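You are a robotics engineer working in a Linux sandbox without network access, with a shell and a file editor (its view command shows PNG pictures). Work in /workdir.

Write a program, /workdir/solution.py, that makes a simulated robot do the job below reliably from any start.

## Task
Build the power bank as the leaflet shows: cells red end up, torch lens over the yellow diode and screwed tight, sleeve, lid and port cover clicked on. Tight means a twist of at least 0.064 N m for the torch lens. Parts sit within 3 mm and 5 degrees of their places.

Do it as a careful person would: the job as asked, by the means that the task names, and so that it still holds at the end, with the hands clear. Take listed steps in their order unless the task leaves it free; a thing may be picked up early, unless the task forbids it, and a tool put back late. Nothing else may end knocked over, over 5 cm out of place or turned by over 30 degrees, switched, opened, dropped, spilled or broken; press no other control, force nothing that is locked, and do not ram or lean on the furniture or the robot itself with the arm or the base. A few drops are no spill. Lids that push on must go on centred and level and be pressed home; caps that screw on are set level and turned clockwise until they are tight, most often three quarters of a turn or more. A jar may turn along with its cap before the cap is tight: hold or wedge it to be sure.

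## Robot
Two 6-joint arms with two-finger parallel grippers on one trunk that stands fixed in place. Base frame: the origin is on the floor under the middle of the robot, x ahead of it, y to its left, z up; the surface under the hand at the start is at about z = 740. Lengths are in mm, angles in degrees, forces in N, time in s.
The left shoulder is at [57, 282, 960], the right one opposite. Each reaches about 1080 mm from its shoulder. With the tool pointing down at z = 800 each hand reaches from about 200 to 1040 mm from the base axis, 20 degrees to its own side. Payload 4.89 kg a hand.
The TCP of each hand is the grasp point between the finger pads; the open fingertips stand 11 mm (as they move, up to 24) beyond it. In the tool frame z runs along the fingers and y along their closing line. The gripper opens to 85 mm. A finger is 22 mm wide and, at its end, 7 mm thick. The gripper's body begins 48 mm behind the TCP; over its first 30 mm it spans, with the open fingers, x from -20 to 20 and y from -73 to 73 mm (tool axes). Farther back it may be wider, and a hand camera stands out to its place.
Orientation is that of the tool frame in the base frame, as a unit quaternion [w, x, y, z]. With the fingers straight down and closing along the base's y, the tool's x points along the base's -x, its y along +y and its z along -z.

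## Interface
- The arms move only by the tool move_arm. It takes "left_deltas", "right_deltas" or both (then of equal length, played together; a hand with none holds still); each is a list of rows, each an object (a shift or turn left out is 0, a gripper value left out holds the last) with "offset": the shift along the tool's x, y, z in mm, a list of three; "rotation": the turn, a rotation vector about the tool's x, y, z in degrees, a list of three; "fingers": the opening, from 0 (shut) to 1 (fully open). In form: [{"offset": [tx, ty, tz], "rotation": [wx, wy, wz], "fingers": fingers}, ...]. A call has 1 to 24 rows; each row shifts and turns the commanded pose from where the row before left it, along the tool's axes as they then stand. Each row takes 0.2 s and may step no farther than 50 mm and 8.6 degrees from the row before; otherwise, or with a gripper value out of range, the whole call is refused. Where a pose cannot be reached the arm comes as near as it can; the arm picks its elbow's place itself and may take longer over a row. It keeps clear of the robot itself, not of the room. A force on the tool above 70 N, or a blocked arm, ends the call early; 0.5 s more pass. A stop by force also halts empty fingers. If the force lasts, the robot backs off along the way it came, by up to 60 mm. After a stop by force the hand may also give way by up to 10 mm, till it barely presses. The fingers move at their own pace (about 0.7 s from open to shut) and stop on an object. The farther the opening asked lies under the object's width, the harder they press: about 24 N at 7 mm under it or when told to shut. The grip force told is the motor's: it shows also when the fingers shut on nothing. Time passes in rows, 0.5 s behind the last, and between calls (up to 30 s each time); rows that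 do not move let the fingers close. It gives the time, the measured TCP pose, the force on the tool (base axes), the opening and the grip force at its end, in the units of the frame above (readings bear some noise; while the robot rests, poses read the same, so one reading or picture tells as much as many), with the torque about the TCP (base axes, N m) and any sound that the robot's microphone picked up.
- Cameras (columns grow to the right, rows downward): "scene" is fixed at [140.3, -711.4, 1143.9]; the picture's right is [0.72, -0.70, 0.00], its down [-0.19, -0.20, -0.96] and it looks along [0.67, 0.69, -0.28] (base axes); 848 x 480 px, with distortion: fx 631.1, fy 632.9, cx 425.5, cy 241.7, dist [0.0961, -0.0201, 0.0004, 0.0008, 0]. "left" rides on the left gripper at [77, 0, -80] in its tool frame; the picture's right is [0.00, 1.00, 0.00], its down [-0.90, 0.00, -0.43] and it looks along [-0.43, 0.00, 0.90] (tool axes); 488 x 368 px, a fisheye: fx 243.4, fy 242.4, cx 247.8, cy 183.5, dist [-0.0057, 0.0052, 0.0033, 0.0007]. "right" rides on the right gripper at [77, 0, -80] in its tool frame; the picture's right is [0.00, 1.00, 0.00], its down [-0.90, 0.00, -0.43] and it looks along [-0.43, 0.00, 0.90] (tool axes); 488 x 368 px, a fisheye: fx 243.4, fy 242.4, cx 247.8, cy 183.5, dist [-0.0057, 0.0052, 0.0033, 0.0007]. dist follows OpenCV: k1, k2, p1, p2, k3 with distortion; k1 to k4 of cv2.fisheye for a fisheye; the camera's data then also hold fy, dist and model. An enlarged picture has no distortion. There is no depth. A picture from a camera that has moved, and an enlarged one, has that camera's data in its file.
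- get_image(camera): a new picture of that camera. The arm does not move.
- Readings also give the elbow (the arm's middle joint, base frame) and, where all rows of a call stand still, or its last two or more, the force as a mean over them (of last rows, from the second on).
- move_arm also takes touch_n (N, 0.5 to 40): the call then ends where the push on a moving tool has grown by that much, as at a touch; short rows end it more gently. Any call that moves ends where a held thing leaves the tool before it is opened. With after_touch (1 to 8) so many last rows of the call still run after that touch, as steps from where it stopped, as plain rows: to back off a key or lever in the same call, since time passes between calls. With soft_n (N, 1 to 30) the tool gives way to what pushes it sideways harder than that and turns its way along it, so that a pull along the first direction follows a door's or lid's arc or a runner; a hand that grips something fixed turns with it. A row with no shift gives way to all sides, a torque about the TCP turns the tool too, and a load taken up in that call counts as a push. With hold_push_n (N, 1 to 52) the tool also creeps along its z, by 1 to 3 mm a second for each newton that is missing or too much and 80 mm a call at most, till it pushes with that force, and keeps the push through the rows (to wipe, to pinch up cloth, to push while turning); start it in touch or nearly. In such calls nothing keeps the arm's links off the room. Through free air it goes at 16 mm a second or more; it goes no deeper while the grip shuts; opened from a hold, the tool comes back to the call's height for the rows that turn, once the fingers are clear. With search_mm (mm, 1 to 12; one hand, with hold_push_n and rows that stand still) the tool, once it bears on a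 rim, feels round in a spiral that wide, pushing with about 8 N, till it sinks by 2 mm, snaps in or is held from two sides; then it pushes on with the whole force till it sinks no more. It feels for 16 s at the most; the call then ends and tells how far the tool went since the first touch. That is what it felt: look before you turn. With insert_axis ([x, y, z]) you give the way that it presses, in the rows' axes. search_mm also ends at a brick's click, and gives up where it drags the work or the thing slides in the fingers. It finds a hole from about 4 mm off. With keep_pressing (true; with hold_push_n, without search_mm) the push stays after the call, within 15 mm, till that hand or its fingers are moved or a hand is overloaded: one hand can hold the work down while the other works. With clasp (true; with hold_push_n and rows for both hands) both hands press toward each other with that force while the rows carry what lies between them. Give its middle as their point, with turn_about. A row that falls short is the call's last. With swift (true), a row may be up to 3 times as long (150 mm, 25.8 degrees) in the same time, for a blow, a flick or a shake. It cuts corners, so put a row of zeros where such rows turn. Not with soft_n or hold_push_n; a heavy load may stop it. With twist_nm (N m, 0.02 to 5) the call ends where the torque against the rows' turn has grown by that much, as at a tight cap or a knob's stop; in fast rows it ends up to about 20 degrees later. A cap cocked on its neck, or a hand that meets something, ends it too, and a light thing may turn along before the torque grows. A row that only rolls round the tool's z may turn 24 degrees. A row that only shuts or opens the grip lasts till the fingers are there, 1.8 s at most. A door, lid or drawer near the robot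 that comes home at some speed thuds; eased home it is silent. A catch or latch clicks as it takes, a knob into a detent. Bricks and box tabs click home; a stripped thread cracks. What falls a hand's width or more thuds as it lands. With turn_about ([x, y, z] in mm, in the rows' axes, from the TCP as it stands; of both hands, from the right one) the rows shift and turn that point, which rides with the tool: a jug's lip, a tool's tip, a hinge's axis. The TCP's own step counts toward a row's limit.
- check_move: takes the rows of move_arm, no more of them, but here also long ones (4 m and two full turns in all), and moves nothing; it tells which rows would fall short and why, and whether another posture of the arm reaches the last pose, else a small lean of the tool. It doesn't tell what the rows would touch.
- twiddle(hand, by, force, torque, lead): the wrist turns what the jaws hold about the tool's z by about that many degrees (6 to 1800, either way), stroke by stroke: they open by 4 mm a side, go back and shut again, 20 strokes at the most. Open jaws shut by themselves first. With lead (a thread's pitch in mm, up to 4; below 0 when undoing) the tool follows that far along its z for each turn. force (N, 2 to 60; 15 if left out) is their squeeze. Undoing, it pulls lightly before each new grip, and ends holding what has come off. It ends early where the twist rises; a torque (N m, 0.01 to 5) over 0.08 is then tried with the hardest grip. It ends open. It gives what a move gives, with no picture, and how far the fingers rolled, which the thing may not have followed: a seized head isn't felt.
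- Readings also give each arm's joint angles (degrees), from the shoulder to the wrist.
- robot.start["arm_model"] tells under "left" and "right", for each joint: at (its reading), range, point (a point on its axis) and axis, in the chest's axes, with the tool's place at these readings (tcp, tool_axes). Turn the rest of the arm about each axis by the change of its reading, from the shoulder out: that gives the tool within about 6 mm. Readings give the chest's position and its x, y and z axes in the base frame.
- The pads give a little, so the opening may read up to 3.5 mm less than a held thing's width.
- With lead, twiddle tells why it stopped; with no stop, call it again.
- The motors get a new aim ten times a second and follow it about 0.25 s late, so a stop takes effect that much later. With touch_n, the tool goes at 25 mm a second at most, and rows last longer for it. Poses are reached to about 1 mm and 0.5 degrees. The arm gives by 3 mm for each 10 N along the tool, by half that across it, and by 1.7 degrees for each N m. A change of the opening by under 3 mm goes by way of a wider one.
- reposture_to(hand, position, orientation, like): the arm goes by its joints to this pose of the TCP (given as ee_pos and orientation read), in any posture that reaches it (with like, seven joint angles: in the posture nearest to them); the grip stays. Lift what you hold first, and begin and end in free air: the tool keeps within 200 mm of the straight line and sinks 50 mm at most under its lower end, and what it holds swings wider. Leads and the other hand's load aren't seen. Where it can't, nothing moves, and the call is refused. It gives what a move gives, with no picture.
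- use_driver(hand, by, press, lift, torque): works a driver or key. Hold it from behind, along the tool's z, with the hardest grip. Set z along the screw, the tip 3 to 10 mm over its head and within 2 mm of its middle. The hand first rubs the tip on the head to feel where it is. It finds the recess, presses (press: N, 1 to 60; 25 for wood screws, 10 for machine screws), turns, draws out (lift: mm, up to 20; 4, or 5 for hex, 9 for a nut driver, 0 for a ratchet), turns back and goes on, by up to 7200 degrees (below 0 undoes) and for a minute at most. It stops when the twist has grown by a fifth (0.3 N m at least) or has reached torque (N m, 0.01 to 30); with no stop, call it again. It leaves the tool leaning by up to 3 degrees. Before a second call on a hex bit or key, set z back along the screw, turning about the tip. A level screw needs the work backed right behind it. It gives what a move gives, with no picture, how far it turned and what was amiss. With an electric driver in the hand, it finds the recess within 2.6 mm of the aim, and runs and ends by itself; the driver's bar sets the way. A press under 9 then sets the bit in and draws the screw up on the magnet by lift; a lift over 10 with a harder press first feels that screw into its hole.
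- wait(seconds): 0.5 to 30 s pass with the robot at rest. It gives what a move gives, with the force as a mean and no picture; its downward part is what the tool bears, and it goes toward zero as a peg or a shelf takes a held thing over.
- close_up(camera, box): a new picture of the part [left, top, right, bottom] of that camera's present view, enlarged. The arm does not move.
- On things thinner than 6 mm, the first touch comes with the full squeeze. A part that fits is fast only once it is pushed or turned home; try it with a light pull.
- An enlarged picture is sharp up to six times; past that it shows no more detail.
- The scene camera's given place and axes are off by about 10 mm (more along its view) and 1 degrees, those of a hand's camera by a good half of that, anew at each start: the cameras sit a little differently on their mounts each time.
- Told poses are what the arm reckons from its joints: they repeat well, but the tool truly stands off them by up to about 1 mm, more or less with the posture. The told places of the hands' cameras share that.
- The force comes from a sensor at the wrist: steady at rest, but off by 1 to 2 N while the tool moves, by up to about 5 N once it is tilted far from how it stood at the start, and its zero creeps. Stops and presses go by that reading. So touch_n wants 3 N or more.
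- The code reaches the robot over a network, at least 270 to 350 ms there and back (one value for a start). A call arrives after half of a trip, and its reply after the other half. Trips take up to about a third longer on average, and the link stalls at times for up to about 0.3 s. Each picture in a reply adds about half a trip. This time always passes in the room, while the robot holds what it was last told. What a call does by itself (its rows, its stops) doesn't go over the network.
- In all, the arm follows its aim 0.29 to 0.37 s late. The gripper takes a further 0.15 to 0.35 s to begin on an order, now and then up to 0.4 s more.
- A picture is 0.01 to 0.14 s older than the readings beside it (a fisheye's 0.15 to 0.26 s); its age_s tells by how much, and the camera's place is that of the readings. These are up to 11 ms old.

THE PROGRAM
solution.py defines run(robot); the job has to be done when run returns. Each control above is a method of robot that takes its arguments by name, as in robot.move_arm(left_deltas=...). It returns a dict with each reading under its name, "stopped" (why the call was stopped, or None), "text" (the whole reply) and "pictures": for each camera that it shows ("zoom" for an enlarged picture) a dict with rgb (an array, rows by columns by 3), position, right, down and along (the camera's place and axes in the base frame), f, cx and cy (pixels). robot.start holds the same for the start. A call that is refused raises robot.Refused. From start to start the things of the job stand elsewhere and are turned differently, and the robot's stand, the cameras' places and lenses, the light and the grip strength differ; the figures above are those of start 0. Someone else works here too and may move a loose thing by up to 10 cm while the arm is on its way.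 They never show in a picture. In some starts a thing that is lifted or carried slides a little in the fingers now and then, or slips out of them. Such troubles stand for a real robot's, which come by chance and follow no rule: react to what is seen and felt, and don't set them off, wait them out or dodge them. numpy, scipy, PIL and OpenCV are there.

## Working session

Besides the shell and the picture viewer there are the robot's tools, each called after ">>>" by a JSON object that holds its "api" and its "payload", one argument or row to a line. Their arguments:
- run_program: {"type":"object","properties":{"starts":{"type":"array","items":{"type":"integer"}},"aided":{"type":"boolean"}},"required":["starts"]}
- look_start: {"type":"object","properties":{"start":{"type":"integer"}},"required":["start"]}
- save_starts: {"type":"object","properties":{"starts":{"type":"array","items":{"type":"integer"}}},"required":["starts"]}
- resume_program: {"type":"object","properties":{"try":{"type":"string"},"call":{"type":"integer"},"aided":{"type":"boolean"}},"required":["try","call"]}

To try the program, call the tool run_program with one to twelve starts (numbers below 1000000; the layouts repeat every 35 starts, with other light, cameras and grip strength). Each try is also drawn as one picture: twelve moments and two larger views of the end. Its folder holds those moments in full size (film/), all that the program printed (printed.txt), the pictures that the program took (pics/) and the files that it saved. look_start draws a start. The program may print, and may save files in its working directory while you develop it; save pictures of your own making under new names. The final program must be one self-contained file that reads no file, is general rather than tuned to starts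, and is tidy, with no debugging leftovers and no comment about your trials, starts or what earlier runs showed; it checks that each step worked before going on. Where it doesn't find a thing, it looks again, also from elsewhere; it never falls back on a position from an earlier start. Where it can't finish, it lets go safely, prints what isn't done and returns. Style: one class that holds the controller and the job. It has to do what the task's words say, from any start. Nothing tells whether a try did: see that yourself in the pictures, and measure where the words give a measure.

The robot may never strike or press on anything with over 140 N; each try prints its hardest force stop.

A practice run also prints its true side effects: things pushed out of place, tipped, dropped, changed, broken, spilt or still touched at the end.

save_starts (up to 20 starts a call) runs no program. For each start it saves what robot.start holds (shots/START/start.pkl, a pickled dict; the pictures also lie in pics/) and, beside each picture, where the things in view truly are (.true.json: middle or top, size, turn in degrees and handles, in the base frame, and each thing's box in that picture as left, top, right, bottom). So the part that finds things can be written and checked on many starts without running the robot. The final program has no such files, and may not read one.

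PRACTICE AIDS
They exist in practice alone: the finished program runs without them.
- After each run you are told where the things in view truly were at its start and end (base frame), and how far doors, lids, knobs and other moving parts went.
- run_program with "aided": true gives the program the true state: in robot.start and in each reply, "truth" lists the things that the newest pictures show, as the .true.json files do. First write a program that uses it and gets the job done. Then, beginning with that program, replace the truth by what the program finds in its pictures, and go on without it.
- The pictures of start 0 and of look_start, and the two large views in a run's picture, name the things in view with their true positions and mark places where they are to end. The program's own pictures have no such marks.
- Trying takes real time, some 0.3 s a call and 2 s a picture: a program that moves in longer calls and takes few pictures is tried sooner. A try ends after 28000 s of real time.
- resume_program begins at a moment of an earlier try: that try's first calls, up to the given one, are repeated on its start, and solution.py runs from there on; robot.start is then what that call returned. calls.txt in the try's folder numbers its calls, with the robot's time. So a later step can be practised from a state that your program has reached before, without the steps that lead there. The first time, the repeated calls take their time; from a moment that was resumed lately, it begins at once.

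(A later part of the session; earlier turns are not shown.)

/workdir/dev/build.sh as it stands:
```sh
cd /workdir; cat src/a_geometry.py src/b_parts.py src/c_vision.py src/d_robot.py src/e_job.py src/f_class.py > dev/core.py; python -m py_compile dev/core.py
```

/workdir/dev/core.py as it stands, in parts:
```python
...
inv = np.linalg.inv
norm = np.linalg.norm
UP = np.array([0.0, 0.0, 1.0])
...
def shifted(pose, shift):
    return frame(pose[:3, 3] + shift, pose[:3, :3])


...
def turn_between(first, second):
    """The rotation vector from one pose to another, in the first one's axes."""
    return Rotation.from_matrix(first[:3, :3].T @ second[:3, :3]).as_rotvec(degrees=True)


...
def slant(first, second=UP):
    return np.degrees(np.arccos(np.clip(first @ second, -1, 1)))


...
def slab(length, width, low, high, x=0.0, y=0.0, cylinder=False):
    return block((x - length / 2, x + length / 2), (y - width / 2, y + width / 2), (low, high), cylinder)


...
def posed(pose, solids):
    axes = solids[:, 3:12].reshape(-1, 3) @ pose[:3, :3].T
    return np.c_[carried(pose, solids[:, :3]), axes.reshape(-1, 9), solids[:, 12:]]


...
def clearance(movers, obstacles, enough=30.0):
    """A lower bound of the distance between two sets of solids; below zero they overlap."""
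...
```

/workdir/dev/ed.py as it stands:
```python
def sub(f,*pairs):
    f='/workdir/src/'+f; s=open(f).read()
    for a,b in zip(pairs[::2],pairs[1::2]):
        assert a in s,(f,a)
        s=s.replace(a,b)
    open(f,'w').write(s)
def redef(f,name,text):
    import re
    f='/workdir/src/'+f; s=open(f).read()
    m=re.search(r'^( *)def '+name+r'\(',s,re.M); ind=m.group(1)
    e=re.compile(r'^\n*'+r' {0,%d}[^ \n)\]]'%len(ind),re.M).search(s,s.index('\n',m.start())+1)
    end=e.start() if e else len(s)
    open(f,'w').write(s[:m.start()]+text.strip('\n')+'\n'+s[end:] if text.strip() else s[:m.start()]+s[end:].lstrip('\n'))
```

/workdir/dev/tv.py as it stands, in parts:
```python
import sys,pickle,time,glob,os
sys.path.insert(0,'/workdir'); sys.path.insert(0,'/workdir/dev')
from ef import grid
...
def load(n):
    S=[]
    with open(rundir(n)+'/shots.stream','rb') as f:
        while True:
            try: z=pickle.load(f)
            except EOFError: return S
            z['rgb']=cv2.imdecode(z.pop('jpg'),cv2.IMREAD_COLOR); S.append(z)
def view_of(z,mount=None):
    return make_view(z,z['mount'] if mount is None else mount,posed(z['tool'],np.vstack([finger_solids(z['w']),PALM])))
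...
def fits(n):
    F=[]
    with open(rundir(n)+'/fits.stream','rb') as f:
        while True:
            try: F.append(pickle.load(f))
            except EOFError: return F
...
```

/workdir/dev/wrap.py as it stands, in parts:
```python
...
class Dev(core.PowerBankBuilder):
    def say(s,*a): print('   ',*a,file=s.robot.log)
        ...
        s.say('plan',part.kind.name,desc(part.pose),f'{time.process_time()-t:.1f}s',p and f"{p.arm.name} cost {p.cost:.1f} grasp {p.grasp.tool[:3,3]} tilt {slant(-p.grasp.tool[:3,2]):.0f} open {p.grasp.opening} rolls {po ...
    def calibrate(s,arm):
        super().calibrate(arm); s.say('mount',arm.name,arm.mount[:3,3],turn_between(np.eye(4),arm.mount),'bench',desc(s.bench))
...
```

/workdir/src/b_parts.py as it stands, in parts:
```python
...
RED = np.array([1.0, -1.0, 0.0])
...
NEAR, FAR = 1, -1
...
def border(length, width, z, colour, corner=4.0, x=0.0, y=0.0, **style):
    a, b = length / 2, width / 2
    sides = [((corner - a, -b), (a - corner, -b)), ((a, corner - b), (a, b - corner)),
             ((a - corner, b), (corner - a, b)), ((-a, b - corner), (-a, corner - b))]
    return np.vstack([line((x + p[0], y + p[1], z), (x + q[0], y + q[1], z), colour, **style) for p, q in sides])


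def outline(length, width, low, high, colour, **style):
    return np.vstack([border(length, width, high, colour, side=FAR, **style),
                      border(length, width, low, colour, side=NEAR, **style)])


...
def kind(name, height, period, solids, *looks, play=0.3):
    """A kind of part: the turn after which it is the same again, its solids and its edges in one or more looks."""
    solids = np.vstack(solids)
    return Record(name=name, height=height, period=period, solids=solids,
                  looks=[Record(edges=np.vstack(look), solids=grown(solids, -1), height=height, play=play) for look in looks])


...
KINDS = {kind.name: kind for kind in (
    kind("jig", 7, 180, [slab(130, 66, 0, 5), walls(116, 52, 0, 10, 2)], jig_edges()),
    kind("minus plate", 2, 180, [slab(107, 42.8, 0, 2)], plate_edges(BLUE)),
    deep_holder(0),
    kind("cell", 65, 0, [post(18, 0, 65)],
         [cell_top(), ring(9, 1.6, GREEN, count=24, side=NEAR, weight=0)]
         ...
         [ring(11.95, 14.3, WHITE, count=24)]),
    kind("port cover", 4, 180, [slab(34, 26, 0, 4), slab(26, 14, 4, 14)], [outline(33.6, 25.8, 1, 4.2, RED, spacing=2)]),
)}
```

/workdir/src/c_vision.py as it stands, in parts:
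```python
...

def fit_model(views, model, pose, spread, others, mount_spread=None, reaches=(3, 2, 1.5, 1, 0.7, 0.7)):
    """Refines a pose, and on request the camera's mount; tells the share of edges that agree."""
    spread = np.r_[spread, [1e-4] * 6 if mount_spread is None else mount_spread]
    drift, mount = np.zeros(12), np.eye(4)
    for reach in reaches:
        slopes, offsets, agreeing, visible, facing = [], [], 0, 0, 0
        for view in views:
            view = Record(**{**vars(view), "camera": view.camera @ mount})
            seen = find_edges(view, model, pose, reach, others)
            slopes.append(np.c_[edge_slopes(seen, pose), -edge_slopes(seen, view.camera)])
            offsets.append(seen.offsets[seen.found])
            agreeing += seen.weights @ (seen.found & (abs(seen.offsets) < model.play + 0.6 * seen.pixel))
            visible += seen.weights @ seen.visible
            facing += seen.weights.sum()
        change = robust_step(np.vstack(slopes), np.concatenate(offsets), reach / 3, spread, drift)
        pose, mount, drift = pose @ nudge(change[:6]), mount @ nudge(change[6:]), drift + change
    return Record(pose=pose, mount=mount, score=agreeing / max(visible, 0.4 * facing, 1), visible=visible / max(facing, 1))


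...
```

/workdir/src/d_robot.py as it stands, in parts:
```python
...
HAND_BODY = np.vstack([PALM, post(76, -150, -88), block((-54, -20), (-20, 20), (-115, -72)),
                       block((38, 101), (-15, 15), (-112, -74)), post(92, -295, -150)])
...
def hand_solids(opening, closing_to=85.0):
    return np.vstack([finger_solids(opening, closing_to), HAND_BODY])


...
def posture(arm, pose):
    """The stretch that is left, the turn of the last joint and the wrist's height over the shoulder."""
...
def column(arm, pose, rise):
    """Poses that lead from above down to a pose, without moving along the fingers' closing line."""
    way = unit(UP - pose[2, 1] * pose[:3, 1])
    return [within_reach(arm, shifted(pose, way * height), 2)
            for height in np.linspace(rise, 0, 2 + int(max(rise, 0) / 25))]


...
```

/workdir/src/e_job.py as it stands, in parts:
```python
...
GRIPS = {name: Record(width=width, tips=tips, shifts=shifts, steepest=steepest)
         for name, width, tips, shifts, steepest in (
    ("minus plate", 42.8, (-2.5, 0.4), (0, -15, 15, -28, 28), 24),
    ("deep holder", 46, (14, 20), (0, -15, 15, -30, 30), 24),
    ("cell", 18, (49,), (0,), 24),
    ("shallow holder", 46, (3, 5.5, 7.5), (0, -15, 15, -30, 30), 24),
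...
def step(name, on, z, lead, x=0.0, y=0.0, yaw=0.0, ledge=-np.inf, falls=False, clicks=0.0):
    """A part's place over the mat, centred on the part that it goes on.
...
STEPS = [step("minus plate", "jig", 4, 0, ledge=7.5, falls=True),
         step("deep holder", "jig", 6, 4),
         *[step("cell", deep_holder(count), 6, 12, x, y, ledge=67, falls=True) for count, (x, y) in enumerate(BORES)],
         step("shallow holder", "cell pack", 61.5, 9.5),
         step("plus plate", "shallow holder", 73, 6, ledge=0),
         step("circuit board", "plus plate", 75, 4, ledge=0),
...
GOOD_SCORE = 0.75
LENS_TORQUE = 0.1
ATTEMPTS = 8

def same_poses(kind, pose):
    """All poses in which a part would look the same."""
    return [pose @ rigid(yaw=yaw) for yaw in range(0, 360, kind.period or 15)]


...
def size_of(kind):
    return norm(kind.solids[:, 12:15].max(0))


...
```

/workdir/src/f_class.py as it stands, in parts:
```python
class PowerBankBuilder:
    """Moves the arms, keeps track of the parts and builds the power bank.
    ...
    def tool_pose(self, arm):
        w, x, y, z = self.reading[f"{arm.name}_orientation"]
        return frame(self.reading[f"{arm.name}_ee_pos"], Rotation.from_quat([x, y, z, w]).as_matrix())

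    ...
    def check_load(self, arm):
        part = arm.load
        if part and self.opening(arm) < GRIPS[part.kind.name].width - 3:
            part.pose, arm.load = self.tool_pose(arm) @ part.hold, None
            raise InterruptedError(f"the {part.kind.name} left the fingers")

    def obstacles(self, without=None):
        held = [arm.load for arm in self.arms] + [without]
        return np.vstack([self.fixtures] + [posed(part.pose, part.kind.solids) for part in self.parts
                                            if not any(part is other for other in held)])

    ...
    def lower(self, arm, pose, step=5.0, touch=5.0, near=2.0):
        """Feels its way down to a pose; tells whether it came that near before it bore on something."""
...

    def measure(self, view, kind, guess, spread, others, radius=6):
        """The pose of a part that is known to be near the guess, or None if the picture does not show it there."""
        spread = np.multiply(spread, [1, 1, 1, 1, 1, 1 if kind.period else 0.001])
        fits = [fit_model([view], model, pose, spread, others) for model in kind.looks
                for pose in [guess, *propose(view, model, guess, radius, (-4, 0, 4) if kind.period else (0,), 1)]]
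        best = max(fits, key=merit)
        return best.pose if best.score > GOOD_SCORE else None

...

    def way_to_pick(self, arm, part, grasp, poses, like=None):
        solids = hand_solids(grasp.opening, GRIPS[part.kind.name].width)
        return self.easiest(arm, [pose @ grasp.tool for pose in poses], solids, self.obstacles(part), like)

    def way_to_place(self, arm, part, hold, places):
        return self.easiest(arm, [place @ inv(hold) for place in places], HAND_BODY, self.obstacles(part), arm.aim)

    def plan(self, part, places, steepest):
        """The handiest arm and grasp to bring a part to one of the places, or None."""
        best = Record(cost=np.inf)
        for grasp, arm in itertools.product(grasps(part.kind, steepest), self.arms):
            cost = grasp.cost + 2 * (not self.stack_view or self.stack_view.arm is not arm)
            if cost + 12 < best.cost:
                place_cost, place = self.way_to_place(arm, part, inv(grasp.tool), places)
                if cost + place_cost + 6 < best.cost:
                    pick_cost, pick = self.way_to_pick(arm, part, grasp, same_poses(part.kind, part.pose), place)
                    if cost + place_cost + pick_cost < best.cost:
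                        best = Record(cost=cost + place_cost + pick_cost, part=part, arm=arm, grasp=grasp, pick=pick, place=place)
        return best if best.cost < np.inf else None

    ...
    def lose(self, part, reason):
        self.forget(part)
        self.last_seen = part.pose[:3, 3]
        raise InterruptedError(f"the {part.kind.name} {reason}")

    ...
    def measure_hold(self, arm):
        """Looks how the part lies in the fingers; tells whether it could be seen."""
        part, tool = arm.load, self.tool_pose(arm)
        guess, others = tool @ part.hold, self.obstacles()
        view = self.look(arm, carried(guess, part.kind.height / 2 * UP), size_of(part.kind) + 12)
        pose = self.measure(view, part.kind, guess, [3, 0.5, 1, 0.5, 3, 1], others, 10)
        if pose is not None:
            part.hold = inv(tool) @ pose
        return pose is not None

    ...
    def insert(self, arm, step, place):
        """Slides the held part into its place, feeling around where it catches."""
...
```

View /workdir/start0/pics/000_scene.png

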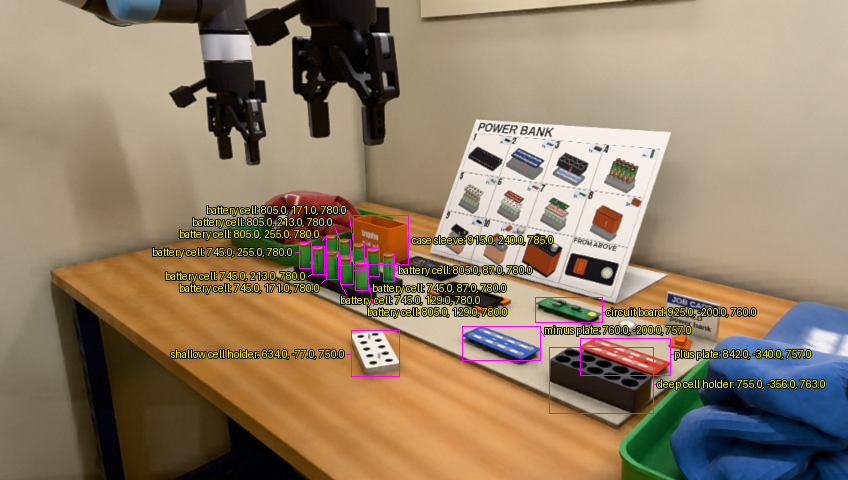

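```bash
cd /workdir; cut -c1-210 runs/027_start0/log.txt | sed -n 60,290p
```

```text
    plan circuit board [ 925.93 -200.18  755.7 ] yaw -89.8 tilt 0.0 0.1s right cost 21.8 grasp [ 0.   0.  20.7] tilt 0 open 52 rolls 85 74
    measure plus plate [864.64 -44.77 821.33] yaw -89.7 tilt 0.0 d [-0.76  0.04  0.33] [0.01 0.03 0.09] sc 1.00 | mid [864.6 -44.8 822.3] true [864.0, -45.0, 822.0] -90.0 0
301 t671/99 r pick>travel n10 at [926.1, -200.8, 851.1] F [-0.9, 0.2, -0.6] Tz -0.03 w 51.8  
302 pic#10 right pick>look
    detect circuit board ['[ 925.27 -199.55  756.  ] yaw -90.0 tilt 0.0 sc 0.91'] | mid [ 925.3 -199.5  756.8] true [925.0, -200.0, 760.0] -90.0 0
303 t676/103 r pick>lower n16 at [925.1, -199.2, 777.4] F [-1.1, 0.1, -0.2] Tz -0.04 w 51.8  
304 t679/107 r pick>grip n1 at [925.1, -199.1, 777.6] F [-0.8, 0.6, 0.5] Tz -0.02 w 35.8  
305 t682/111 r travel n12 at [865.2, -44.1, 866.1] F [-1.5, -0.6, -0.3] Tz -0.04 w 35.8  
306 pic#11 right insert>measure_hold>look
    measure circuit board [865.22 -44.32 844.09] yaw -90.1 tilt 0.6 d [ 0.22  0.02 -1.31] [ 0.18  0.55 -0.13] sc 0.91 | mid [865.2 -44.3 844.9] true [865.0, -45.0, 848.0] -90.0 0
307 t685/114 r insert n5 at [865.0, -44.2, 852.8] F [-0.9, 0.4, -0.5] Tz -0.02 w 35.8  
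308 t687/118 r insert>lower n6 at [865.0, -44.1, 845.7] F [-0.8, -0.1, 0.5] Tz -0.01 w 35.8 TOUCH 
309 t689/123 r let_go n4 at [864.7, -44.2, 876.0] F [-1.0, 0.3, -1.3] Tz -0.05 w 48.0  
310 t692/124 r confirm>travel n6 at [864.8, -44.1, 910.8] F [-1.1, 0.4, -1.0] Tz -0.04 w 85.1  
311 pic#12 right confirm>look
    measure circuit board [865.24 -44.8  822.71] yaw -89.9 tilt 0.4 d [ 0.04  0.6  -0.29] [ 0.37  0.18 -0.26] sc 0.92 | mid [865.2 -44.8 823.5] true [865.0, -45.0, 826.0] -90.0 0
    ===== STEP 15 sleeve at call 311 real 125
    attempt at call 311
    plan sleeve [914.87 239.19 747.91] yaw 90.0 tilt 0.0 0.1s left cost 28.7 grasp [-2.86  0.   75.92] tilt 8 open 68 rolls -89 -70
312 t698/128 r sight_stack>travel>travel n18 at [460.2, -399.5, 1020.4] F [-0.2, 0.2, -1.0] Tz -0.04 w 85.1  
313 t703/131 l sight_stack>travel n20 at [858.1, -40.0, 894.8] F [-0.2, -0.6, 0.6] Tz 0.01 w 85.1  
314 pic#13 left sight_stack>look
    measure circuit board [864.38 -46.05 822.07] yaw -89.9 tilt 0.1 d [ 1.28 -0.27 -0.93] [-0.06 -0.02 -0.23] sc 0.90 | mid [864.4 -46.1 822.9] true [865.0, -45.0, 826.0] -90.0 0
315 t707/135 l pick>travel n13 at [914.5, 241.6, 852.6] F [0.3, -0.7, 0.5] Tz -0.01 w 67.8  
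316 pic#14 left pick>look
    detect sleeve ['[914.69 239.06 748.43] yaw 90.0 tilt 0.0 sc 1.00'] | mid [914.7 239.1 785.4] true [915.0, 240.0, 785.0] -90.0 0
317 t710/138 l pick>lower n7 at [914.7, 241.4, 824.4] F [0.3, -0.7, 0.4] Tz -0.02 w 67.8  
318 t713/142 l pick>grip n1 at [914.7, 241.4, 824.5] F [0.1, -0.6, 0.7] Tz 0.0 w 51.5  
319 t717/148 l travel n15 at [852.1, -39.5, 918.7] F [-0.1, -0.6, -0.4] Tz -0.01 w 51.5  
320 pic#15 left insert>measure_hold>look
    measure sleeve [852.12 -41.3  842.6 ] yaw -90.1 tilt 0.3 d [-1.22  0.23 -0.18] [-0.1   0.18 -0.05] sc 0.88 | mid [852.3 -41.3 879.6] true [853.0, -41.0, 879.0] -90.0 0
321 t720/151 l insert n5 at [858.2, -42.1, 905.5] F [-0.2, -0.6, -0.3] Tz 0.01 w 51.5  
322 t722/156 l insert>lower n24 at [859.6, -42.9, 898.9] F [0.2, -0.9, 1.4] Tz -0.03 w 51.5 TOUCH 
323 t724/163 l insert>lower n3 at [859.7, -42.8, 898.7] F [-0.5, -1.0, 5.0] Tz -0.03 w 51.5  
324 t726/170 l insert>lower>ease n6 at [859.7, -42.5, 900.4] F [-0.2, -0.4, -0.5] Tz -0.02 w 51.5  
325 t728/174 l insert>lower n24 at [859.7, -42.4, 898.8] F [-0.5, -0.2, 1.0] Tz -0.02 w 51.5 TOUCH 
326 t730/181 l insert>lower n3 at [859.8, -42.3, 898.6] F [-0.1, -0.4, 5.4] Tz -0.04 w 51.5  
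327 t732/187 l insert>lower>ease n6 at [859.4, -41.5, 900.5] F [0.2, -0.7, -0.4] Tz -0.02 w 51.5  
328 t734/191 l insert>lower n24 at [859.5, -43.3, 899.0] F [0.0, -0.8, 1.1] Tz -0.03 w 51.5 TOUCH 
329 t735/198 l insert>lower n3 at [859.1, -42.4, 898.7] F [-0.7, -0.8, 3.3] Tz -0.03 w 51.5  
330 t737/204 l insert>lower>ease n6 at [859.4, -42.7, 900.8] F [0.2, -1.0, -0.4] Tz -0.02 w 51.5  
331 t739/208 l insert>lower n24 at [860.2, -41.3, 898.7] F [0.1, -0.9, 1.2] Tz -0.03 w 51.5 TOUCH 
332 t741/215 l insert>lower n3 at [860.1, -41.8, 898.6] F [0.5, 0.6, 4.3] Tz 0.0 w 51.5  
333 t743/221 l insert>lower>ease n6 at [859.7, -41.6, 900.6] F [0.1, -0.1, -0.6] Tz -0.03 w 51.5  
334 t745/225 l insert>lower n24 at [859.1, -43.3, 899.0] F [0.4, -0.9, 0.7] Tz -0.03 w 51.5 TOUCH 
335 t747/232 l insert>lower n3 at [859.5, -43.4, 898.9] F [-0.4, -0.2, 2.9] Tz -0.02 w 51.5  
336 t749/238 l insert>lower>ease n6 at [859.1, -43.1, 900.4] F [0.2, -0.6, -0.4] Tz -0.02 w 51.5  
337 t750/241 l insert>lower n24 at [860.4, -40.6, 898.8] F [0.0, -0.9, 0.3] Tz -0.01 w 51.5 TOUCH 
338 t752/249 l insert>lower n3 at [860.0, -40.7, 898.8] F [0.4, -1.0, 4.3] Tz -0.02 w 51.5  
339 t754/256 l insert>lower>ease n6 at [860.1, -40.6, 900.6] F [0.1, -0.3, -0.5] Tz -0.02 w 51.5  
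340 t756/259 l insert>lower n24 at [859.8, -41.6, 898.8] F [0.2, -0.7, 1.0] Tz -0.03 w 51.5 TOUCH 
341 t758/267 l insert>lower n3 at [859.9, -41.5, 898.7] F [-0.6, -0.3, 3.9] Tz -0.02 w 51.5  
342 t760/274 l insert>lower>ease n6 at [859.8, -41.5, 900.5] F [0.1, -0.5, -0.3] Tz -0.02 w 51.5  
343 t762/278 l insert>lower n24 at [858.6, -44.4, 898.9] F [-0.1, -0.4, 0.8] Tz -0.03 w 51.5 TOUCH 
344 t763/286 l insert>lower n3 at [858.4, -44.0, 898.8] F [-0.3, -0.3, 3.8] Tz -0.02 w 51.5  
345 t766/292 l insert>lower>ease n6 at [858.7, -43.9, 900.8] F [0.1, -0.5, -0.7] Tz -0.02 w 51.5  
346 t767/296 l insert>lower n24 at [859.2, -42.7, 899.0] F [0.4, -1.0, 1.5] Tz -0.02 w 51.5 TOUCH 
347 t769/303 l insert>lower n3 at [858.8, -42.9, 898.8] F [0.5, -0.9, 4.3] Tz 0.0 w 51.5  
348 t771/310 l insert>lower>ease n6 at [859.3, -43.0, 900.4] F [0.0, -0.7, -0.1] Tz -0.02 w 51.5  
    TROUBLE the sleeve did not go in
349 t775/314 l put_aside>travel n14 at [563.4, 215.1, 906.1] F [0.8, -0.6, -0.4] Tz -0.01 w 51.5  
350 pic#16 left put_aside>measure_hold>look
    measure sleeve [565.88 213.37 829.7 ] yaw -30.1 tilt 0.6 d [ 0.77 -0.99 -0.31] [-0.43 -0.31 -0.  ] sc 0.87 | mid [565.6 213.6 866.7] true [566.0, 214.0, 867.0] -30.0 0
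351 t780/320 l put_aside>lower n17 at [562.9, 215.2, 826.7] F [0.5, -0.3, 0.1] Tz -0.01 w 51.5  
352 t783/323 l put_aside>lower n11 at [562.9, 215.3, 816.7] F [-0.1, -0.2, 0.8] Tz -0.01 w 51.5 TOUCH 
353 t786/325 l put_aside>let_go n4 at [562.5, 215.6, 846.3] F [0.4, -0.4, 0.0] Tz -0.02 w 65.9  
    attempt at call 353
    plan sleeve [564.85 214.22 740.  ] yaw -30.0 tilt 0.0 0.0s right cost 23.8 grasp [ 0.    0.   74.59] tilt 0 open 68 rolls 108 74
354 t789/327 l sight_stack>travel>travel n12 at [458.8, 399.4, 1020.7] F [0.2, -0.6, 0.7] Tz -0.01 w 65.9  
355 t794/330 r sight_stack>travel n18 at [863.9, -45.2, 892.1] F [-1.0, 0.2, -0.7] Tz -0.02 w 85.1  
356 pic#17 right sight_stack>look
    measure circuit board [864.79 -45.03 822.71] yaw -89.9 tilt 0.1 d [-1.02  0.41 -0.29] [ 0.04  0.07 -0.03] sc 0.92 | mid [864.8 -45.  823.5] true [864.0, -45.0, 826.0] -90.0 0
357 t799/335 r pick>travel n15 at [563.9, 214.7, 848.0] F [-0.5, 0.2, -0.1] Tz -0.04 w 67.8  
358 pic#18 right pick>look
    detect sleeve ['[565.83 215.28 740.78] yaw -30.1 tilt 0.0 sc 1.00'] | mid [565.8 215.3 777.8] true [565.0, 215.0, 777.0] -30.0 0
359 t803/338 r pick>lower n9 at [566.3, 215.6, 816.4] F [-0.6, 0.2, -0.1] Tz -0.02 w 67.8  
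360 t805/341 r pick>grip n1 at [565.6, 214.9, 816.5] F [-1.6, -1.2, 2.5] Tz -0.04 w 51.5  
361 t810/345 r travel n17 at [865.2, -45.5, 915.0] F [-1.2, 0.4, -1.7] Tz -0.02 w 51.5  
362 pic#19 right insert>measure_hold>look
    measure sleeve [864.96 -44.78 839.27] yaw 90.3 tilt 0.1 d [ 0.29  0.02 -1.15] [-0.05  0.27 -0.02] sc 0.91 | mid [865.  -44.8 876.3] true [865.0, -45.0, 875.0] -90.0 0
363 t812/349 r insert n5 at [864.7, -45.1, 903.9] F [-1.2, 0.2, -1.2] Tz -0.03 w 51.5  
364 t818/358 r insert>lower n24 at [864.9, -45.5, 841.8] F [-0.6, 0.1, -0.3] Tz -0.02 w 51.5  
365 t820/364 r insert>lower n4 at [865.0, -45.3, 834.6] F [-0.4, 0.3, -1.6] Tz -0.03 w 51.5 TOUCH {'heard': 'snap'}
366 t822/373 r click_home>ease n4 at [865.0, -45.3, 834.6] F [-0.8, -0.1, -3.0] Tz -0.04 w 51.5  
367 t824/382 r click_home>ease n5 at [865.1, -45.2, 836.3] F [-0.3, 0.5, -7.6] Tz -0.04 w 51.5  
368 t826/390 r click_home n4 at [865.3, -45.2, 834.6] F [-0.8, 0.2, -2.8] Tz -0.05 w 51.5  
369 t828/395 r let_go n4 at [865.0, -45.9, 865.3] F [-1.1, 0.4, -0.9] Tz -0.06 w 64.6  
370 t831/397 r confirm>travel n6 at [864.9, -45.3, 900.2] F [-0.9, -0.1, -0.8] Tz -0.04 w 84.8  
371 pic#20 right confirm>look
    measure sleeve [865.1  -44.81 759.08] yaw 90.3 tilt 0.0 d [ 0.22 -0.32  1.08] [-0.    0.01  0.18] sc 1.00 | mid [865.1 -44.8 796.1] true [865.0, -45.0, 795.0] -90.0 0
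    ===== STEP 16 lid at call 371 real 398
    attempt at call 371
    plan lid [914.54  99.35 748.79] yaw -89.8 tilt 0.0 0.2s left cost 29.8 grasp [-2.86  0.   28.42] tilt 8 open 68 rolls -80 -70
372 t836/402 r sight_stack>travel>travel n18 at [459.6, -399.8, 1018.9] F [-0.2, 0.5, 0.0] Tz -0.04 w 84.8  
373 t842/406 l sight_stack>travel n20 at [854.5, -37.5, 915.0] F [0.1, -0.7, 0.3] Tz -0.02 w 84.8  
374 pic#21 left sight_stack>look
    measure sleeve [864.75 -45.45 758.5 ] yaw -89.7 tilt 0.1 d [ 0.42 -0.03  0.5 ] [0.05 0.03 0.2 ] sc 1.00 | mid [864.7 -45.5 795.5] true [865.0, -45.0, 795.0] -90.0 0
375 t846/410 l pick>travel n10 at [915.4, 103.7, 847.8] F [0.0, -0.6, 0.7] Tz 0.0 w 67.8  
376 pic#22 left pick>look
    detect lid ['[914.68  99.14 748.57] yaw -90.0 tilt 0.0 sc 1.00'] | mid [914.7  99.1 755.6] true [915.0, 100.0, 758.0] -90.0 0
377 t851/414 l pick>lower n16 at [915.6, 103.4, 776.5] F [0.2, -0.7, 0.6] Tz -0.01 w 67.8  
378 t854/419 l pick>grip n1 at [915.2, 103.4, 777.0] F [0.5, -0.4, 0.6] Tz -0.04 w 51.5  
379 t857/423 l travel n11 at [862.1, -40.9, 873.5] F [0.4, -0.3, 0.1] Tz -0.01 w 51.5  
380 pic#23 left insert>measure_hold>look
    measure lid [862.55 -45.7  845.53] yaw -90.0 tilt 0.4 d [2.   0.4  0.45] [ 0.2  -0.39 -0.23] sc 0.89 | mid [862.5 -45.7 852.5] true [863.0, -44.0, 855.0] -90.0 1
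    TROUBLE the lid lies badly in the fingers
381 t862/429 l put_aside>travel n14 at [560.6, 216.6, 857.4] F [0.4, -0.7, 0.3] Tz 0.0 w 51.5  
382 pic#24 left put_aside>measure_hold>look
    measure lid [564.96 214.11 829.24] yaw -29.9 tilt 0.2 d [ 0.33 -0.28 -0.17] [ 0.1  -0.09  0.07] sc 0.77 | mid [564.9 214.1 836.2] true [565.0, 215.0, 839.0] -30.0 0
383 t867/436 l put_aside>lower n17 at [560.4, 217.6, 778.4] F [0.5, -0.2, 0.1] Tz 0.01 w 51.5  
384 t870/439 l put_aside>lower n11 at [560.2, 217.6, 768.5] F [0.7, -0.6, 0.6] Tz -0.01 w 51.5 TOUCH 
385 t872/441 l put_aside>let_go n4 at [559.7, 217.6, 798.2] F [0.7, -0.5, 0.0] Tz -0.01 w 65.6  
    attempt at call 385
    plan lid [564.85 214.22 740.  ] yaw -30.0 tilt 0.0 0.1s right cost 24.3 grasp [ 0.    0.   27.09] tilt 0 open 68 rolls 108 74
386 t876/444 l sight_stack>travel>travel n14 at [459.4, 400.5, 1020.6] F [0.7, -0.7, 0.3] Tz 0.0 w 65.6  
387 t881/448 r sight_stack>travel n18 at [864.3, -44.9, 914.4] F [-1.5, -0.9, -0.5] Tz -0.04 w 84.8  
388 pic#25 right sight_stack>look
    measure sleeve [865.32 -44.87 759.  ] yaw -89.7 tilt 0.0 d [-0.57  0.57  1.  ] [-0.01 -0.02 -0.01] sc 1.00 | mid [865.3 -44.9 796. ] true [865.0, -45.0, 795.0] -90.0 0
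389 t886/453 r pick>travel n16 at [564.6, 215.0, 846.3] F [-0.6, -0.1, -1.4] Tz -0.02 w 67.8  
390 pic#26 right pick>look
    detect lid ['[564.47 216.61 740.36] yaw -29.9 tilt 0.0 sc 0.96'] | mid [564.5 216.6 747.4] true [564.0, 216.0, 750.0] -30.0 0
391 t891/459 r pick>lower n17 at [564.8, 216.7, 768.3] F [-0.7, -0.2, 0.0] Tz -0.04 w 67.8  
392 t894/461 r pick>grip n1 at [564.8, 216.6, 768.3] F [-0.4, -0.1, -0.4] Tz -0.03 w 51.5  
393 t898/466 r travel n17 at [865.9, -44.6, 874.4] F [-1.2, -0.8, -0.7] Tz -0.03 w 51.5  
394 pic#27 right insert>measure_hold>look
    measure lid [865.77 -44.47 846.7 ] yaw -89.6 tilt 0.2 d [-0.21 -0.13 -0.62] [0.2  0.12 0.23] sc 0.94 | mid [865.7 -44.5 853.7] true [866.0, -45.0, 856.0] -90.0 0
395 t901/470 r insert n5 at [865.9, -44.4, 863.8] F [-0.7, -0.1, -0.8] Tz -0.03 w 51.5  
396 t903/474 r insert>lower n7 at [865.8, -44.4, 858.6] F [-0.8, 0.3, -0.8] Tz -0.04 w 51.5 TOUCH 
397 t905/478 r click_home n4 at [865.8, -44.5, 857.5] F [-1.2, -0.2, -0.7] Tz -0.04 w 51.5  
398 t907/483 r click_home n4 at [865.8, -44.3, 855.9] F [0.3, -0.2, -0.5] Tz -0.04 w 51.5  
399 t909/487 r click_home n4 at [865.7, -44.3, 855.6] F [-0.8, 0.7, 1.9] Tz -0.04 w 51.5  
400 t911/492 r click_home n4 at [865.7, -44.2, 855.5] F [-1.2, 0.6, 4.1] Tz -0.04 w 51.5  
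401 t912/497 r click_home n4 at [865.8, -44.2, 855.4] F [-1.3, -0.3, 6.9] Tz -0.03 w 51.5  
402 t914/501 r click_home n4 at [865.9, -44.2, 855.4] F [-1.5, -0.1, 8.5] Tz -0.03 w 51.5  
403 t916/506 r click_home n4 at [866.1, -44.0, 855.0] F [-2.2, -0.4, 11.4] Tz -0.05 w 51.5  
404 t918/511 r click_home n4 at [865.9, -44.3, 855.0] F [-0.8, 0.2, 12.9] Tz -0.03 w 51.5  
405 t920/516 r click_home n4 at [865.8, -44.2, 854.1] F [-3.2, -0.7, 14.6] Tz -0.06 w 51.5  {'heard': 'snap'}
406 t922/523 r click_home>ease n8 at [865.8, -44.1, 854.3] F [-1.2, -0.6, -0.2] Tz -0.06 w 51.5  
407 t925/528 r click_home>ease n5 at [865.5, -44.1, 855.8] F [-2.0, 0.3, -8.2] Tz -0.05 w 51.5  
408 t926/532 r click_home n4 at [865.9, -44.3, 854.0] F [-1.8, -0.5, -2.0] Tz -0.05 w 51.5  
409 t929/536 r let_go n4 at [865.4, -44.8, 884.7] F [-1.1, 0.2, -1.0] Tz -0.05 w 64.6  
410 t931/538 r confirm>travel n6 at [865.5, -45.0, 919.6] F [-1.2, 0.1, -1.4] Tz -0.04 w 85.1  
411 pic#28 right confirm>look
    measure lid [865.74 -44.64 826.86] yaw -89.7 tilt 0.4 d [-0.23  0.42 -0.64] [ 0.4  -0.02  0.01] sc 0.98 | mid [865.7 -44.6 833.9] true [865.0, -45.0, 836.0] -90.0 0
    ===== STEP 17 torch lens at call 411 real 539
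    attempt at call 411
    plan torch lens [ 925.19 -299.95  748.  ] yaw -0.0 tilt 0.0 0.0s right cost 20.6 grasp [ 0.    0.   26.93] tilt 0 open 41 rolls 1 1
412 t936/542 r sight_stack>travel n14 at [865.6, -83.1, 928.3] F [-1.2, 0.4, -1.6] Tz -0.03 w 85.1  
413 pic#29 right sight_stack>look
    measure lid [865.47 -44.45 827.24] yaw -89.7 tilt 0.1 d [-0.42  0.15 -0.26] [-0.07 -0.06 -0.01] sc 1.00 | mid [865.5 -44.4 834.2] true [865.0, -45.0, 836.0] -90.0 0
414 t940/546 r pick>travel n11 at [925.6, -299.7, 851.9] F [-1.6, 0.1, -0.5] Tz -0.04 w 41.6  
415 pic#30 right pick>look
    detect torch lens ['[ 925.66 -299.6   748.03] yaw -0.0 tilt 0.0 sc 1.00'] 
416 t946/551 r pick>lower n17 at [925.5, -299.4, 775.2] F [-0.7, -0.6, 0.3] Tz -0.02 w 41.6  
417 t948/553 r pick>grip n1 at [925.5, -299.4, 775.2] F [-0.7, -0.5, -0.2] Tz -0.03 w 25.0  
418 t952/558 r travel n13 at [865.5, -82.2, 889.1] F [-1.0, -0.3, -1.0] Tz -0.03 w 25.0  
419 pic#31 right insert>measure_hold>look
    measure torch lens [865.3  -82.33 862.29] yaw 15.1 tilt 1.4 d [-0.29 -0.12  0.12] [-0.23 -1.22 -0.  ] sc 0.92 
420 t954/561 r insert n5 at [866.7, -81.7, 878.8] F [-1.4, 0.6, -0.6] Tz -0.01 w 25.0  
421 t956/565 r insert>lower n8 at [866.4, -82.3, 870.4] F [-0.7, -0.5, -0.4] Tz -0.03 w 25.0 TOUCH 
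422 t988/613 r screw_on n0 at [866.6, -82.1, 869.1] F [-0.6, -0.3, -0.5] Tz -0.03 w 38.1  {'fingers rolled': 500.0, 'strokes': 4}
423 t1028/674 r screw_on n0 at [865.6, -82.3, 868.5] F [-0.5, -0.3, -0.4] Tz -0.04 w 38.1  {'fingers rolled': 500.0, 'strokes': 4}
424 t1052/707 r screw_on n0 at [865.6, -82.4, 868.7] F [-1.6, -0.6, -1.3] Tz -0.05 w 37.8 the twist at the wrist rose to the torque asked for {'fingers rolled': 70.0, 'strokes': 3}
425 t1056/710 r screw_on n14 at [865.5, -82.5, 868.7] F [-1.6, 0.0, -1.0] Tz -0.03 w 37.8  
426 t1058/712 r screw_on>grip n1 at [865.6, -82.6, 868.7] F [-1.1, 0.1, -0.8] Tz -0.04 w 25.0  
427 t1060/717 r screw_on n6 at [865.5, -82.5, 868.7] F [-1.1, -0.4, -0.7] Tz -0.01 w 25.0  
428 t1063/723 r screw_on n6 at [865.3, -82.5, 868.8] F [-2.0, -0.1, -0.7] Tz 0.05 w 24.3  
429 t1065/728 r screw_on n6 at [865.3, -82.5, 868.8] F [-0.9, -0.2, -0.9] Tz 0.05 w 24.3  
430 t1067/734 r screw_on n6 at [865.3, -82.5, 868.8] F [-1.2, 0.0, -0.4] Tz 0.08 w 24.3  
431 t1069/740 r screw_on n6 at [865.3, -82.5, 868.8] F [-0.9, -0.5, -1.6] Tz 0.07 w 25.0  
432 t1072/746 r screw_on n6 at [865.3, -82.5, 868.8] F [-1.0, -0.6, -1.0] Tz 0.07 w 25.0  
433 t1074/751 r screw_on n6 at [865.4, -82.5, 868.8] F [-1.2, -0.3, -0.6] Tz 0.13 w 25.0  
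434 t1076/757 r screw_on n6 at [865.4, -82.5, 868.7] F [-0.9, -1.2, -0.9] Tz 0.11 w 25.0  
435 t1078/760 r let_go n4 at [865.6, -82.5, 898.2] F [-0.8, -1.1, -1.1] Tz -0.04 w 37.1  
436 t1082/762 r confirm>travel n6 at [865.5, -82.6, 933.2] F [-1.3, 0.1, -1.0] Tz -0.04 w 84.8  
437 pic#32 right confirm>look
    measure torch lens [864.62 -83.42 842.24] yaw 15.3 tilt 0.0 d [-1.24 -0.66  0.74] [ 0.02 -0.02  0.  ] sc 1.00 
    ===== STEP 18 port cover at call 437 real 763
    attempt at call 437
    plan port cover [ 942.11 -369.97  747.98] yaw 16.3 tilt 0.0 0.0s right cost 22.2 grasp [ 0.   0.  28.5] tilt 0 open 28 rolls 22 -18
438 t1086/766 r sight_stack>travel n12 at [860.2, -19.8, 930.3] F [-1.6, -0.8, -0.1] Tz -0.04 w 84.8  
439 pic#33 right sight_stack>look
    measure lid [865.01 -44.61 827.28] yaw -90.4 tilt 0.1 d [ 0.16 -0.46 -0.22] [ 0.    0.06 -0.62] sc 1.00 | mid [865.  -44.6 834.3] true [865.0, -45.0, 836.0] -90.0 0
440 t1092/771 r pick>travel n15 at [943.6, -370.2, 854.1] F [-1.5, 0.6, -0.6] Tz -0.02 w 28.2  
441 pic#34 right pick>look
    detect port cover ['[ 941.29 -369.7   748.02] yaw 16.2 tilt 0.0 sc 1.00'] 
442 t1097/775 r pick>lower n17 at [942.2, -369.2, 777.3] F [-0.9, -0.1, 0.2] Tz -0.03 w 28.2  
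443 t1098/777 r pick>grip n1 at [942.3, -369.2, 777.8] F [-1.9, -0.5, 0.6] Tz -0.03 w 12.2  
444 t1103/782 r travel n17 at [865.2, -18.6, 883.1] F [-1.8, -0.4, -0.6] Tz -0.04 w 12.2  
445 pic#35 right insert>measure_hold>look
    measure port cover None  
    TROUBLE the port cover was not seen in the fingers
446 t1108/788 r put_aside>travel n15 at [564.7, -306.1, 859.0] F [-1.2, 0.5, -0.2] Tz -0.03 w 12.2  
447 pic#36 right put_aside>measure_hold>look
    measure port cover None  
448 t1112/793 r put_aside>lower n17 at [565.0, -306.0, 778.5] F [-0.7, -0.6, -0.4] Tz -0.03 w 12.2  
449 t1115/796 r put_aside>lower n11 at [565.3, -306.0, 769.6] F [-0.5, -0.6, -0.6] Tz -0.05 w 12.2 TOUCH 
450 t1118/798 r put_aside>let_go n4 at [564.4, -305.5, 799.7] F [-0.7, -0.6, -1.2] Tz -0.06 w 25.9  
    attempt at call 450
    plan port cover [ 564.77 -305.78  740.  ] yaw -0.0 tilt 0.0 0.0s right cost 19.3 grasp [ 0.   0.  28.5] tilt 0 open 28 rolls 2 -18
451 t1123/802 r sight_stack>travel n18 at [859.7, -19.3, 930.5] F [-0.7, -0.7, 0.0] Tz -0.04 w 85.1  
452 pic#37 right sight_stack>look
    measure lid [865.07 -44.73 827.22] yaw -90.3 tilt 0.1 d [ 0.11  0.06 -0.28] [-0.07  0.06  0.05] sc 1.00 | mid [865.1 -44.7 834.2] true [865.0, -45.0, 836.0] -90.0 0
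453 t1129/807 r pick>travel n16 at [564.7, -306.3, 853.9] F [-0.7, -0.3, 0.1] Tz -0.05 w 27.5  
454 pic#38 right pick>look
    detect port cover ['[ 564.36 -306.18  740.02] yaw -0.2 tilt 0.0 sc 1.00'] 
455 t1135/811 r pick>lower n21 at [564.2, -306.0, 768.3] F [-1.0, 0.2, -0.4] Tz -0.04 w 27.5  
456 t1137/813 r pick>grip n1 at [564.2, -306.2, 768.2] F [-1.1, 0.3, -0.5] Tz -0.02 w 12.2  
457 t1141/818 r travel n18 at [864.1, -17.9, 881.0] F [-1.6, -0.2, -0.5] Tz -0.05 w 12.2  
458 pic#39 right insert>measure_hold>look
    measure port cover None  
    TROUBLE the port cover was not seen in the fingers
459 t1146/823 r put_aside>travel n15 at [564.8, -306.0, 858.1] F [-1.1, 0.1, -0.7] Tz -0.04 w 12.2  
460 pic#40 right put_aside>measure_hold>look
    measure port cover None  
461 t1151/828 r put_aside>lower n17 at [565.2, -305.4, 777.5] F [-1.4, -0.4, -0.7] Tz -0.04 w 12.2  
462 t1154/831 r put_aside>lower n11 at [565.1, -304.9, 768.3] F [-0.5, -0.5, 0.8] Tz -0.04 w 12.2 TOUCH 
463 t1156/833 r put_aside>let_go n4 at [565.1, -305.1, 798.5] F [-1.2, -0.9, -1.3] Tz -0.06 w 25.9  
    attempt at call 463
    plan port cover [ 564.77 -305.78  740.  ] yaw -0.0 tilt 0.0 0.0s right cost 19.3 grasp [ 0.   0.  28.5] tilt 0 open 28 rolls 2 -18
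464 t1162/836 r sight_stack>travel n18 at [860.0, -18.9, 929.4] F [-2.0, -0.2, -0.6] Tz -0.04 w 85.1  
465 pic#41 right sight_stack>look
    measure lid [865.17 -44.49 827.16] yaw -90.3 tilt 0.0 d [-0.24  0.1  -0.34] [ 0.01  0.03 -0.  ] sc 1.00 | mid [865.2 -44.5 834.2] true [865.0, -45.0, 836.0] -90.0 0
466 t1168/840 r pick>travel n16 at [565.3, -305.8, 853.9] F [-0.4, 0.2, -0.7] Tz -0.03 w 28.2  
467 pic#42 right pick>look
    detect port cover ['[ 565.21 -304.96  740.02] yaw -0.1 tilt 0.0 sc 1.00'] 
468 t1174/845 r pick>lower n21 at [565.2, -305.0, 767.8] F [-1.4, -0.2, -0.7] Tz -0.03 w 28.2  
469 t1176/846 r pick>grip n1 at [565.3, -305.1, 767.7] F [-1.6, -0.3, -0.7] Tz -0.03 w 12.2  
470 t1180/851 r travel n18 at [865.3, -17.8, 880.8] F [-2.0, -0.6, -0.5] Tz -0.04 w 12.2  
471 pic#43 right insert>measure_hold>look
    measure port cover None  
```

```bash
cd /workdir; cat > tmp/e1.py <<'EOF'
import sys; sys.path.insert(0,'/workdir/dev')
from ed import *
sub('b_parts.py','''    kind("port cover", 4, 180, [slab(34, 26, 0, 4), slab(26, 14, 4, 14)], [outline(33.6, 25.8, 1, 4.2, RED, spacing=2)]),''',
'''    kind("port cover", 4, 180, [slab(34, 26, 0, 4), slab(26, 12, 4, 12.6)],
         [outline(33.6, 25.8, 1, 4.2, RED, spacing=2), border(25, 11.3, 12.6, RED, corner=2, side=FAR, spacing=2)]),''')
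sub('c_vision.py','''def fit_model(views, model, pose, spread, others, mount_spread=None, reaches=(3, 2, 1.5, 1, 0.7, 0.7)):
    """Refines a pose, and on request the camera's mount; tells the share of edges that agree."""''',
'''def fit_model(views, model, pose, spread, others, mount_spread=None, reaches=(3, 2, 1.5, 1, 0.7, 0.7), least=0.4):
    """Refines a pose, and on request the camera's mount.

    The score is the share of the visible edges that agree; at least the given share of all edges counts as visible.
    """''','0.4 * facing','least * facing')
sub('f_class.py','def measure(self, view, kind, guess, spread, others, radius=6):','def measure(self, view, kind, guess, spread, others, radius=6, least=0.4):',
'fits = [fit_model([view], model, pose, spread, others) for model in kind.looks\n                for pose in [guess,','fits = [fit_model([view], model, pose, spread, others, least=least) for model in kind.looks\n                for pose in [guess,',
'''        pose = self.measure(view, part.kind, guess, [3, 0.5, 1, 0.5, 3, 1], others, 10)
''','''        pitch = 3 if size_of(part.kind) > 30 else 0.3
        pose = self.measure(view, part.kind, guess, [3, 0.5, 1, 0.3, pitch, 1], others, 10, 0.2)
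''')
redef('f_class.py','easiest','''
    def easiest(self, arm, tools, solids, obstacles, like, rise, spare):
        """The cost and the pose of that tool pose to which the arm comes down most easily.

        Its last way, so high, has to be straight, with that much stretch to spare.
        """
        ranked, best = [], (np.inf, None)
        for tool in tools:
            joints = posture(arm, tool)
            slack = min(joints.slack, posture(arm, shifted(tool, rise * UP)).slack)
            if slack >= spare and abs(joints.roll) < 160 and joints.height > -60 and slant(-tool[:3, 2]) < 55:
                rolling = abs(joints.roll) + (0 if like is None else abs(joints.roll - posture(arm, like).roll))
                ranked.append((rolling / 60 + max(15 - slack, 0) / 5 + norm(tool[:3, 3] - arm.base) / 100, tool))
        for cost, tool in sorted(ranked, key=lambda entry: entry[0]):
            if cost < best[0]:
                gap = min(clearance(posed(pose, solids), obstacles, 8) for pose in column(arm, tool, 75))
                cost += 3 * max(3 - gap, 0) + (8 - gap) / 3 if gap > 0.2 else np.inf
                best = (cost, tool) if cost < best[0] else best
        return best
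''')
redef('f_class.py','way_to_pick','''
    def way_to_pick(self, arm, part, grasp, poses, like=None, spare=2):
        solids = hand_solids(grasp.opening, GRIPS[part.kind.name].width)
        return self.easiest(arm, [pose @ grasp.tool for pose in poses], solids, self.obstacles(part), like, 20, spare)
''')
redef('f_class.py','way_to_place','''
    def way_to_place(self, arm, part, hold, places, spare=2):
        rise = 5 + max(step.lead for step in STEPS if step.name == part.kind.name)
        return self.easiest(arm, [place @ inv(hold) for place in places], HAND_BODY, self.obstacles(part), arm.aim, rise, spare)
''')
sub('f_class.py','self.way_to_place(arm, part, inv(grasp.tool), places)','self.way_to_place(arm, part, inv(grasp.tool), places, 6)',
'same_poses(part.kind, part.pose), place)','same_poses(part.kind, part.pose), place, 4)',
'''            part.pose, arm.load = self.tool_pose(arm) @ part.hold, None
            raise InterruptedError(f"the {part.kind.name} left the fingers")''','''            part.pose, arm.load = self.tool_pose(arm) @ part.hold, None
            self.lose(part, "left the fingers")''')
sub('e_job.py','LENS_TORQUE = 0.1\n','LENS_TORQUE = 0.095\n')
EOF
python tmp/e1.py && sh dev/build.sh
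python - <<'EOF'
import re
s=open('/workdir/dev/wrap.py').read()
s=s.replace("""    def calibrate(s,arm):""","""    def lower(s,arm,pose,*a,**k):
        r=super().lower(arm,pose,*a,**k); t=s.tool_pose(arm); s.say('lowered',r,'off',t[:3,3]-pose[:3,3],turn_between(pose,t),f'slack {posture(arm,pose).slack:.0f}'); return r
    def calibrate(s,arm):""")
open('/workdir/dev/wrap.py','w').write(s)
EOF
cat > tmp/t8.py <<'EOF'
import sys; sys.path.insert(0,'/workdir/dev')
from tv import *
S=load(27); B=PowerBankBuilder.__new__(PowerBankBuilder)
for op,n,name,guess,sp,others,a,r in fits(27):
    if name=='port cover' and sp.__class__!=int:
        v=view_of(S[n]); k=KINDS[name]
        f=fit_model([v],k.looks[0],guess,[3,.5,1,.3,.3,1],others,least=.2); print(n,op,f.score,f.visible,(inv(guess)@f.pose)[:3,3],turn_between(guess,f.pose))
    elif name=='port cover':
        v=view_of(S[n]); k=KINDS[name]
        f=fit_model([v],k.looks[0],r[0],[3,3,.1,.05,.05,3],others); print(n,op,f.score,f.visible,(inv(r[0])@f.pose)[:3,3],turn_between(r[0],f.pose))
EOF
python tmp/t8.py; cat solution.py; cat dev/resume.txt
```

```text
34 detect 1.0 1.0 [-0.01 -0.02  0.01] [ 0.   -0.   -0.03]
35 measure 0.75 0.4827586206896552 [-1.29 -0.45 -0.41] [ 0.19 -0.1  -0.69]
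36 measure 0.6538461538461539 0.4482758620689655 [ 1.11 -0.09 -1.67] [0.04 0.12 0.24]
38 detect 0.9827586206896551 1.0 [0.   0.01 0.01] [-0.    0.   -0.04]
39 measure 0.7307692307692307 0.4482758620689655 [ 2.39 -0.24 -3.17] [0.05 0.14 0.24]
40 measure 0.6538461538461539 0.4482758620689655 [ 2.5  -0.01 -3.6 ] [-0.    0.19 -0.02]
42 detect 1.0 1.0 [-0.    0.01  0.02] [ 0.    0.   -0.11]
43 measure 0.9230769230769231 0.4482758620689655 [ 1.97 -0.08 -3.67] [0.01 0.19 0.59]
44 measure 0.625 0.41379310344827586 [ 1.32 -0.26  0.27] [ 0.02 -0.02 -0.34]
46 detect 1.0 1.0 [0.   0.   0.02] [-0.    0.   -0.14]
47 measure 0.88 0.43103448275862066 [ 3.15 -0.06 -4.2 ] [0.08 0.18 0.03]
48 measure 0.75 0.41379310344827586 [ 3.63 -0.01 -4.74] [ 0.06  0.22 -0.54]
50 detect 1.0 1.0 [ 0.03 -0.01  0.01] [ 0.  0. -0.]
51 measure 0.88 0.43103448275862066 [ 2.99  0.06 -4.14] [0.02 0.19 0.41]
52 measure 0.625 0.41379310344827586 [ 1.61 -0.2   0.09] [ 0.02 -0.01  0.09]
54 detect 0.9827586206896551 1.0 [0.   0.01 0.01] [-0.    0.   -0.01]
55 measure 0.7307692307692307 0.4482758620689655 [ 1.72 -0.28 -2.89] [0.05 0.12 0.52]
56 measure 0.5769230769230769 0.4482758620689655 [ 2.41  0.02 -3.41] [-0.01  0.17  0.16]
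58 detect 1.0 1.0 [ 0.01 -0.    0.01] [-0.    0.   -0.09]
59 measure 0.8846153846153846 0.4482758620689655 [ 2.21 -0.1  -3.6 ] [0.01 0.18 0.65]
60 measure 0.7692307692307693 0.4482758620689655 [ 2.74  0.2  -4.21] [-0.02  0.24  0.47]
62 detect 1.0 1.0 [0.   0.01 0.02] [-0.    0.   -0.09]
63 measure 0.9230769230769231 0.4482758620689655 [ 2.12 -0.1  -3.33] [0.02 0.16 0.55]
64 measure 0.625 0.41379310344827586 [ 1.98 -0.58 -0.07] [ 0.06 -0.01  0.02]
import sys; sys.path.insert(0,'/workdir/dev')
import wrap
def run(robot):
    wrap.main(robot)
/workdir/runs/025_start0/states/264.pkl
```

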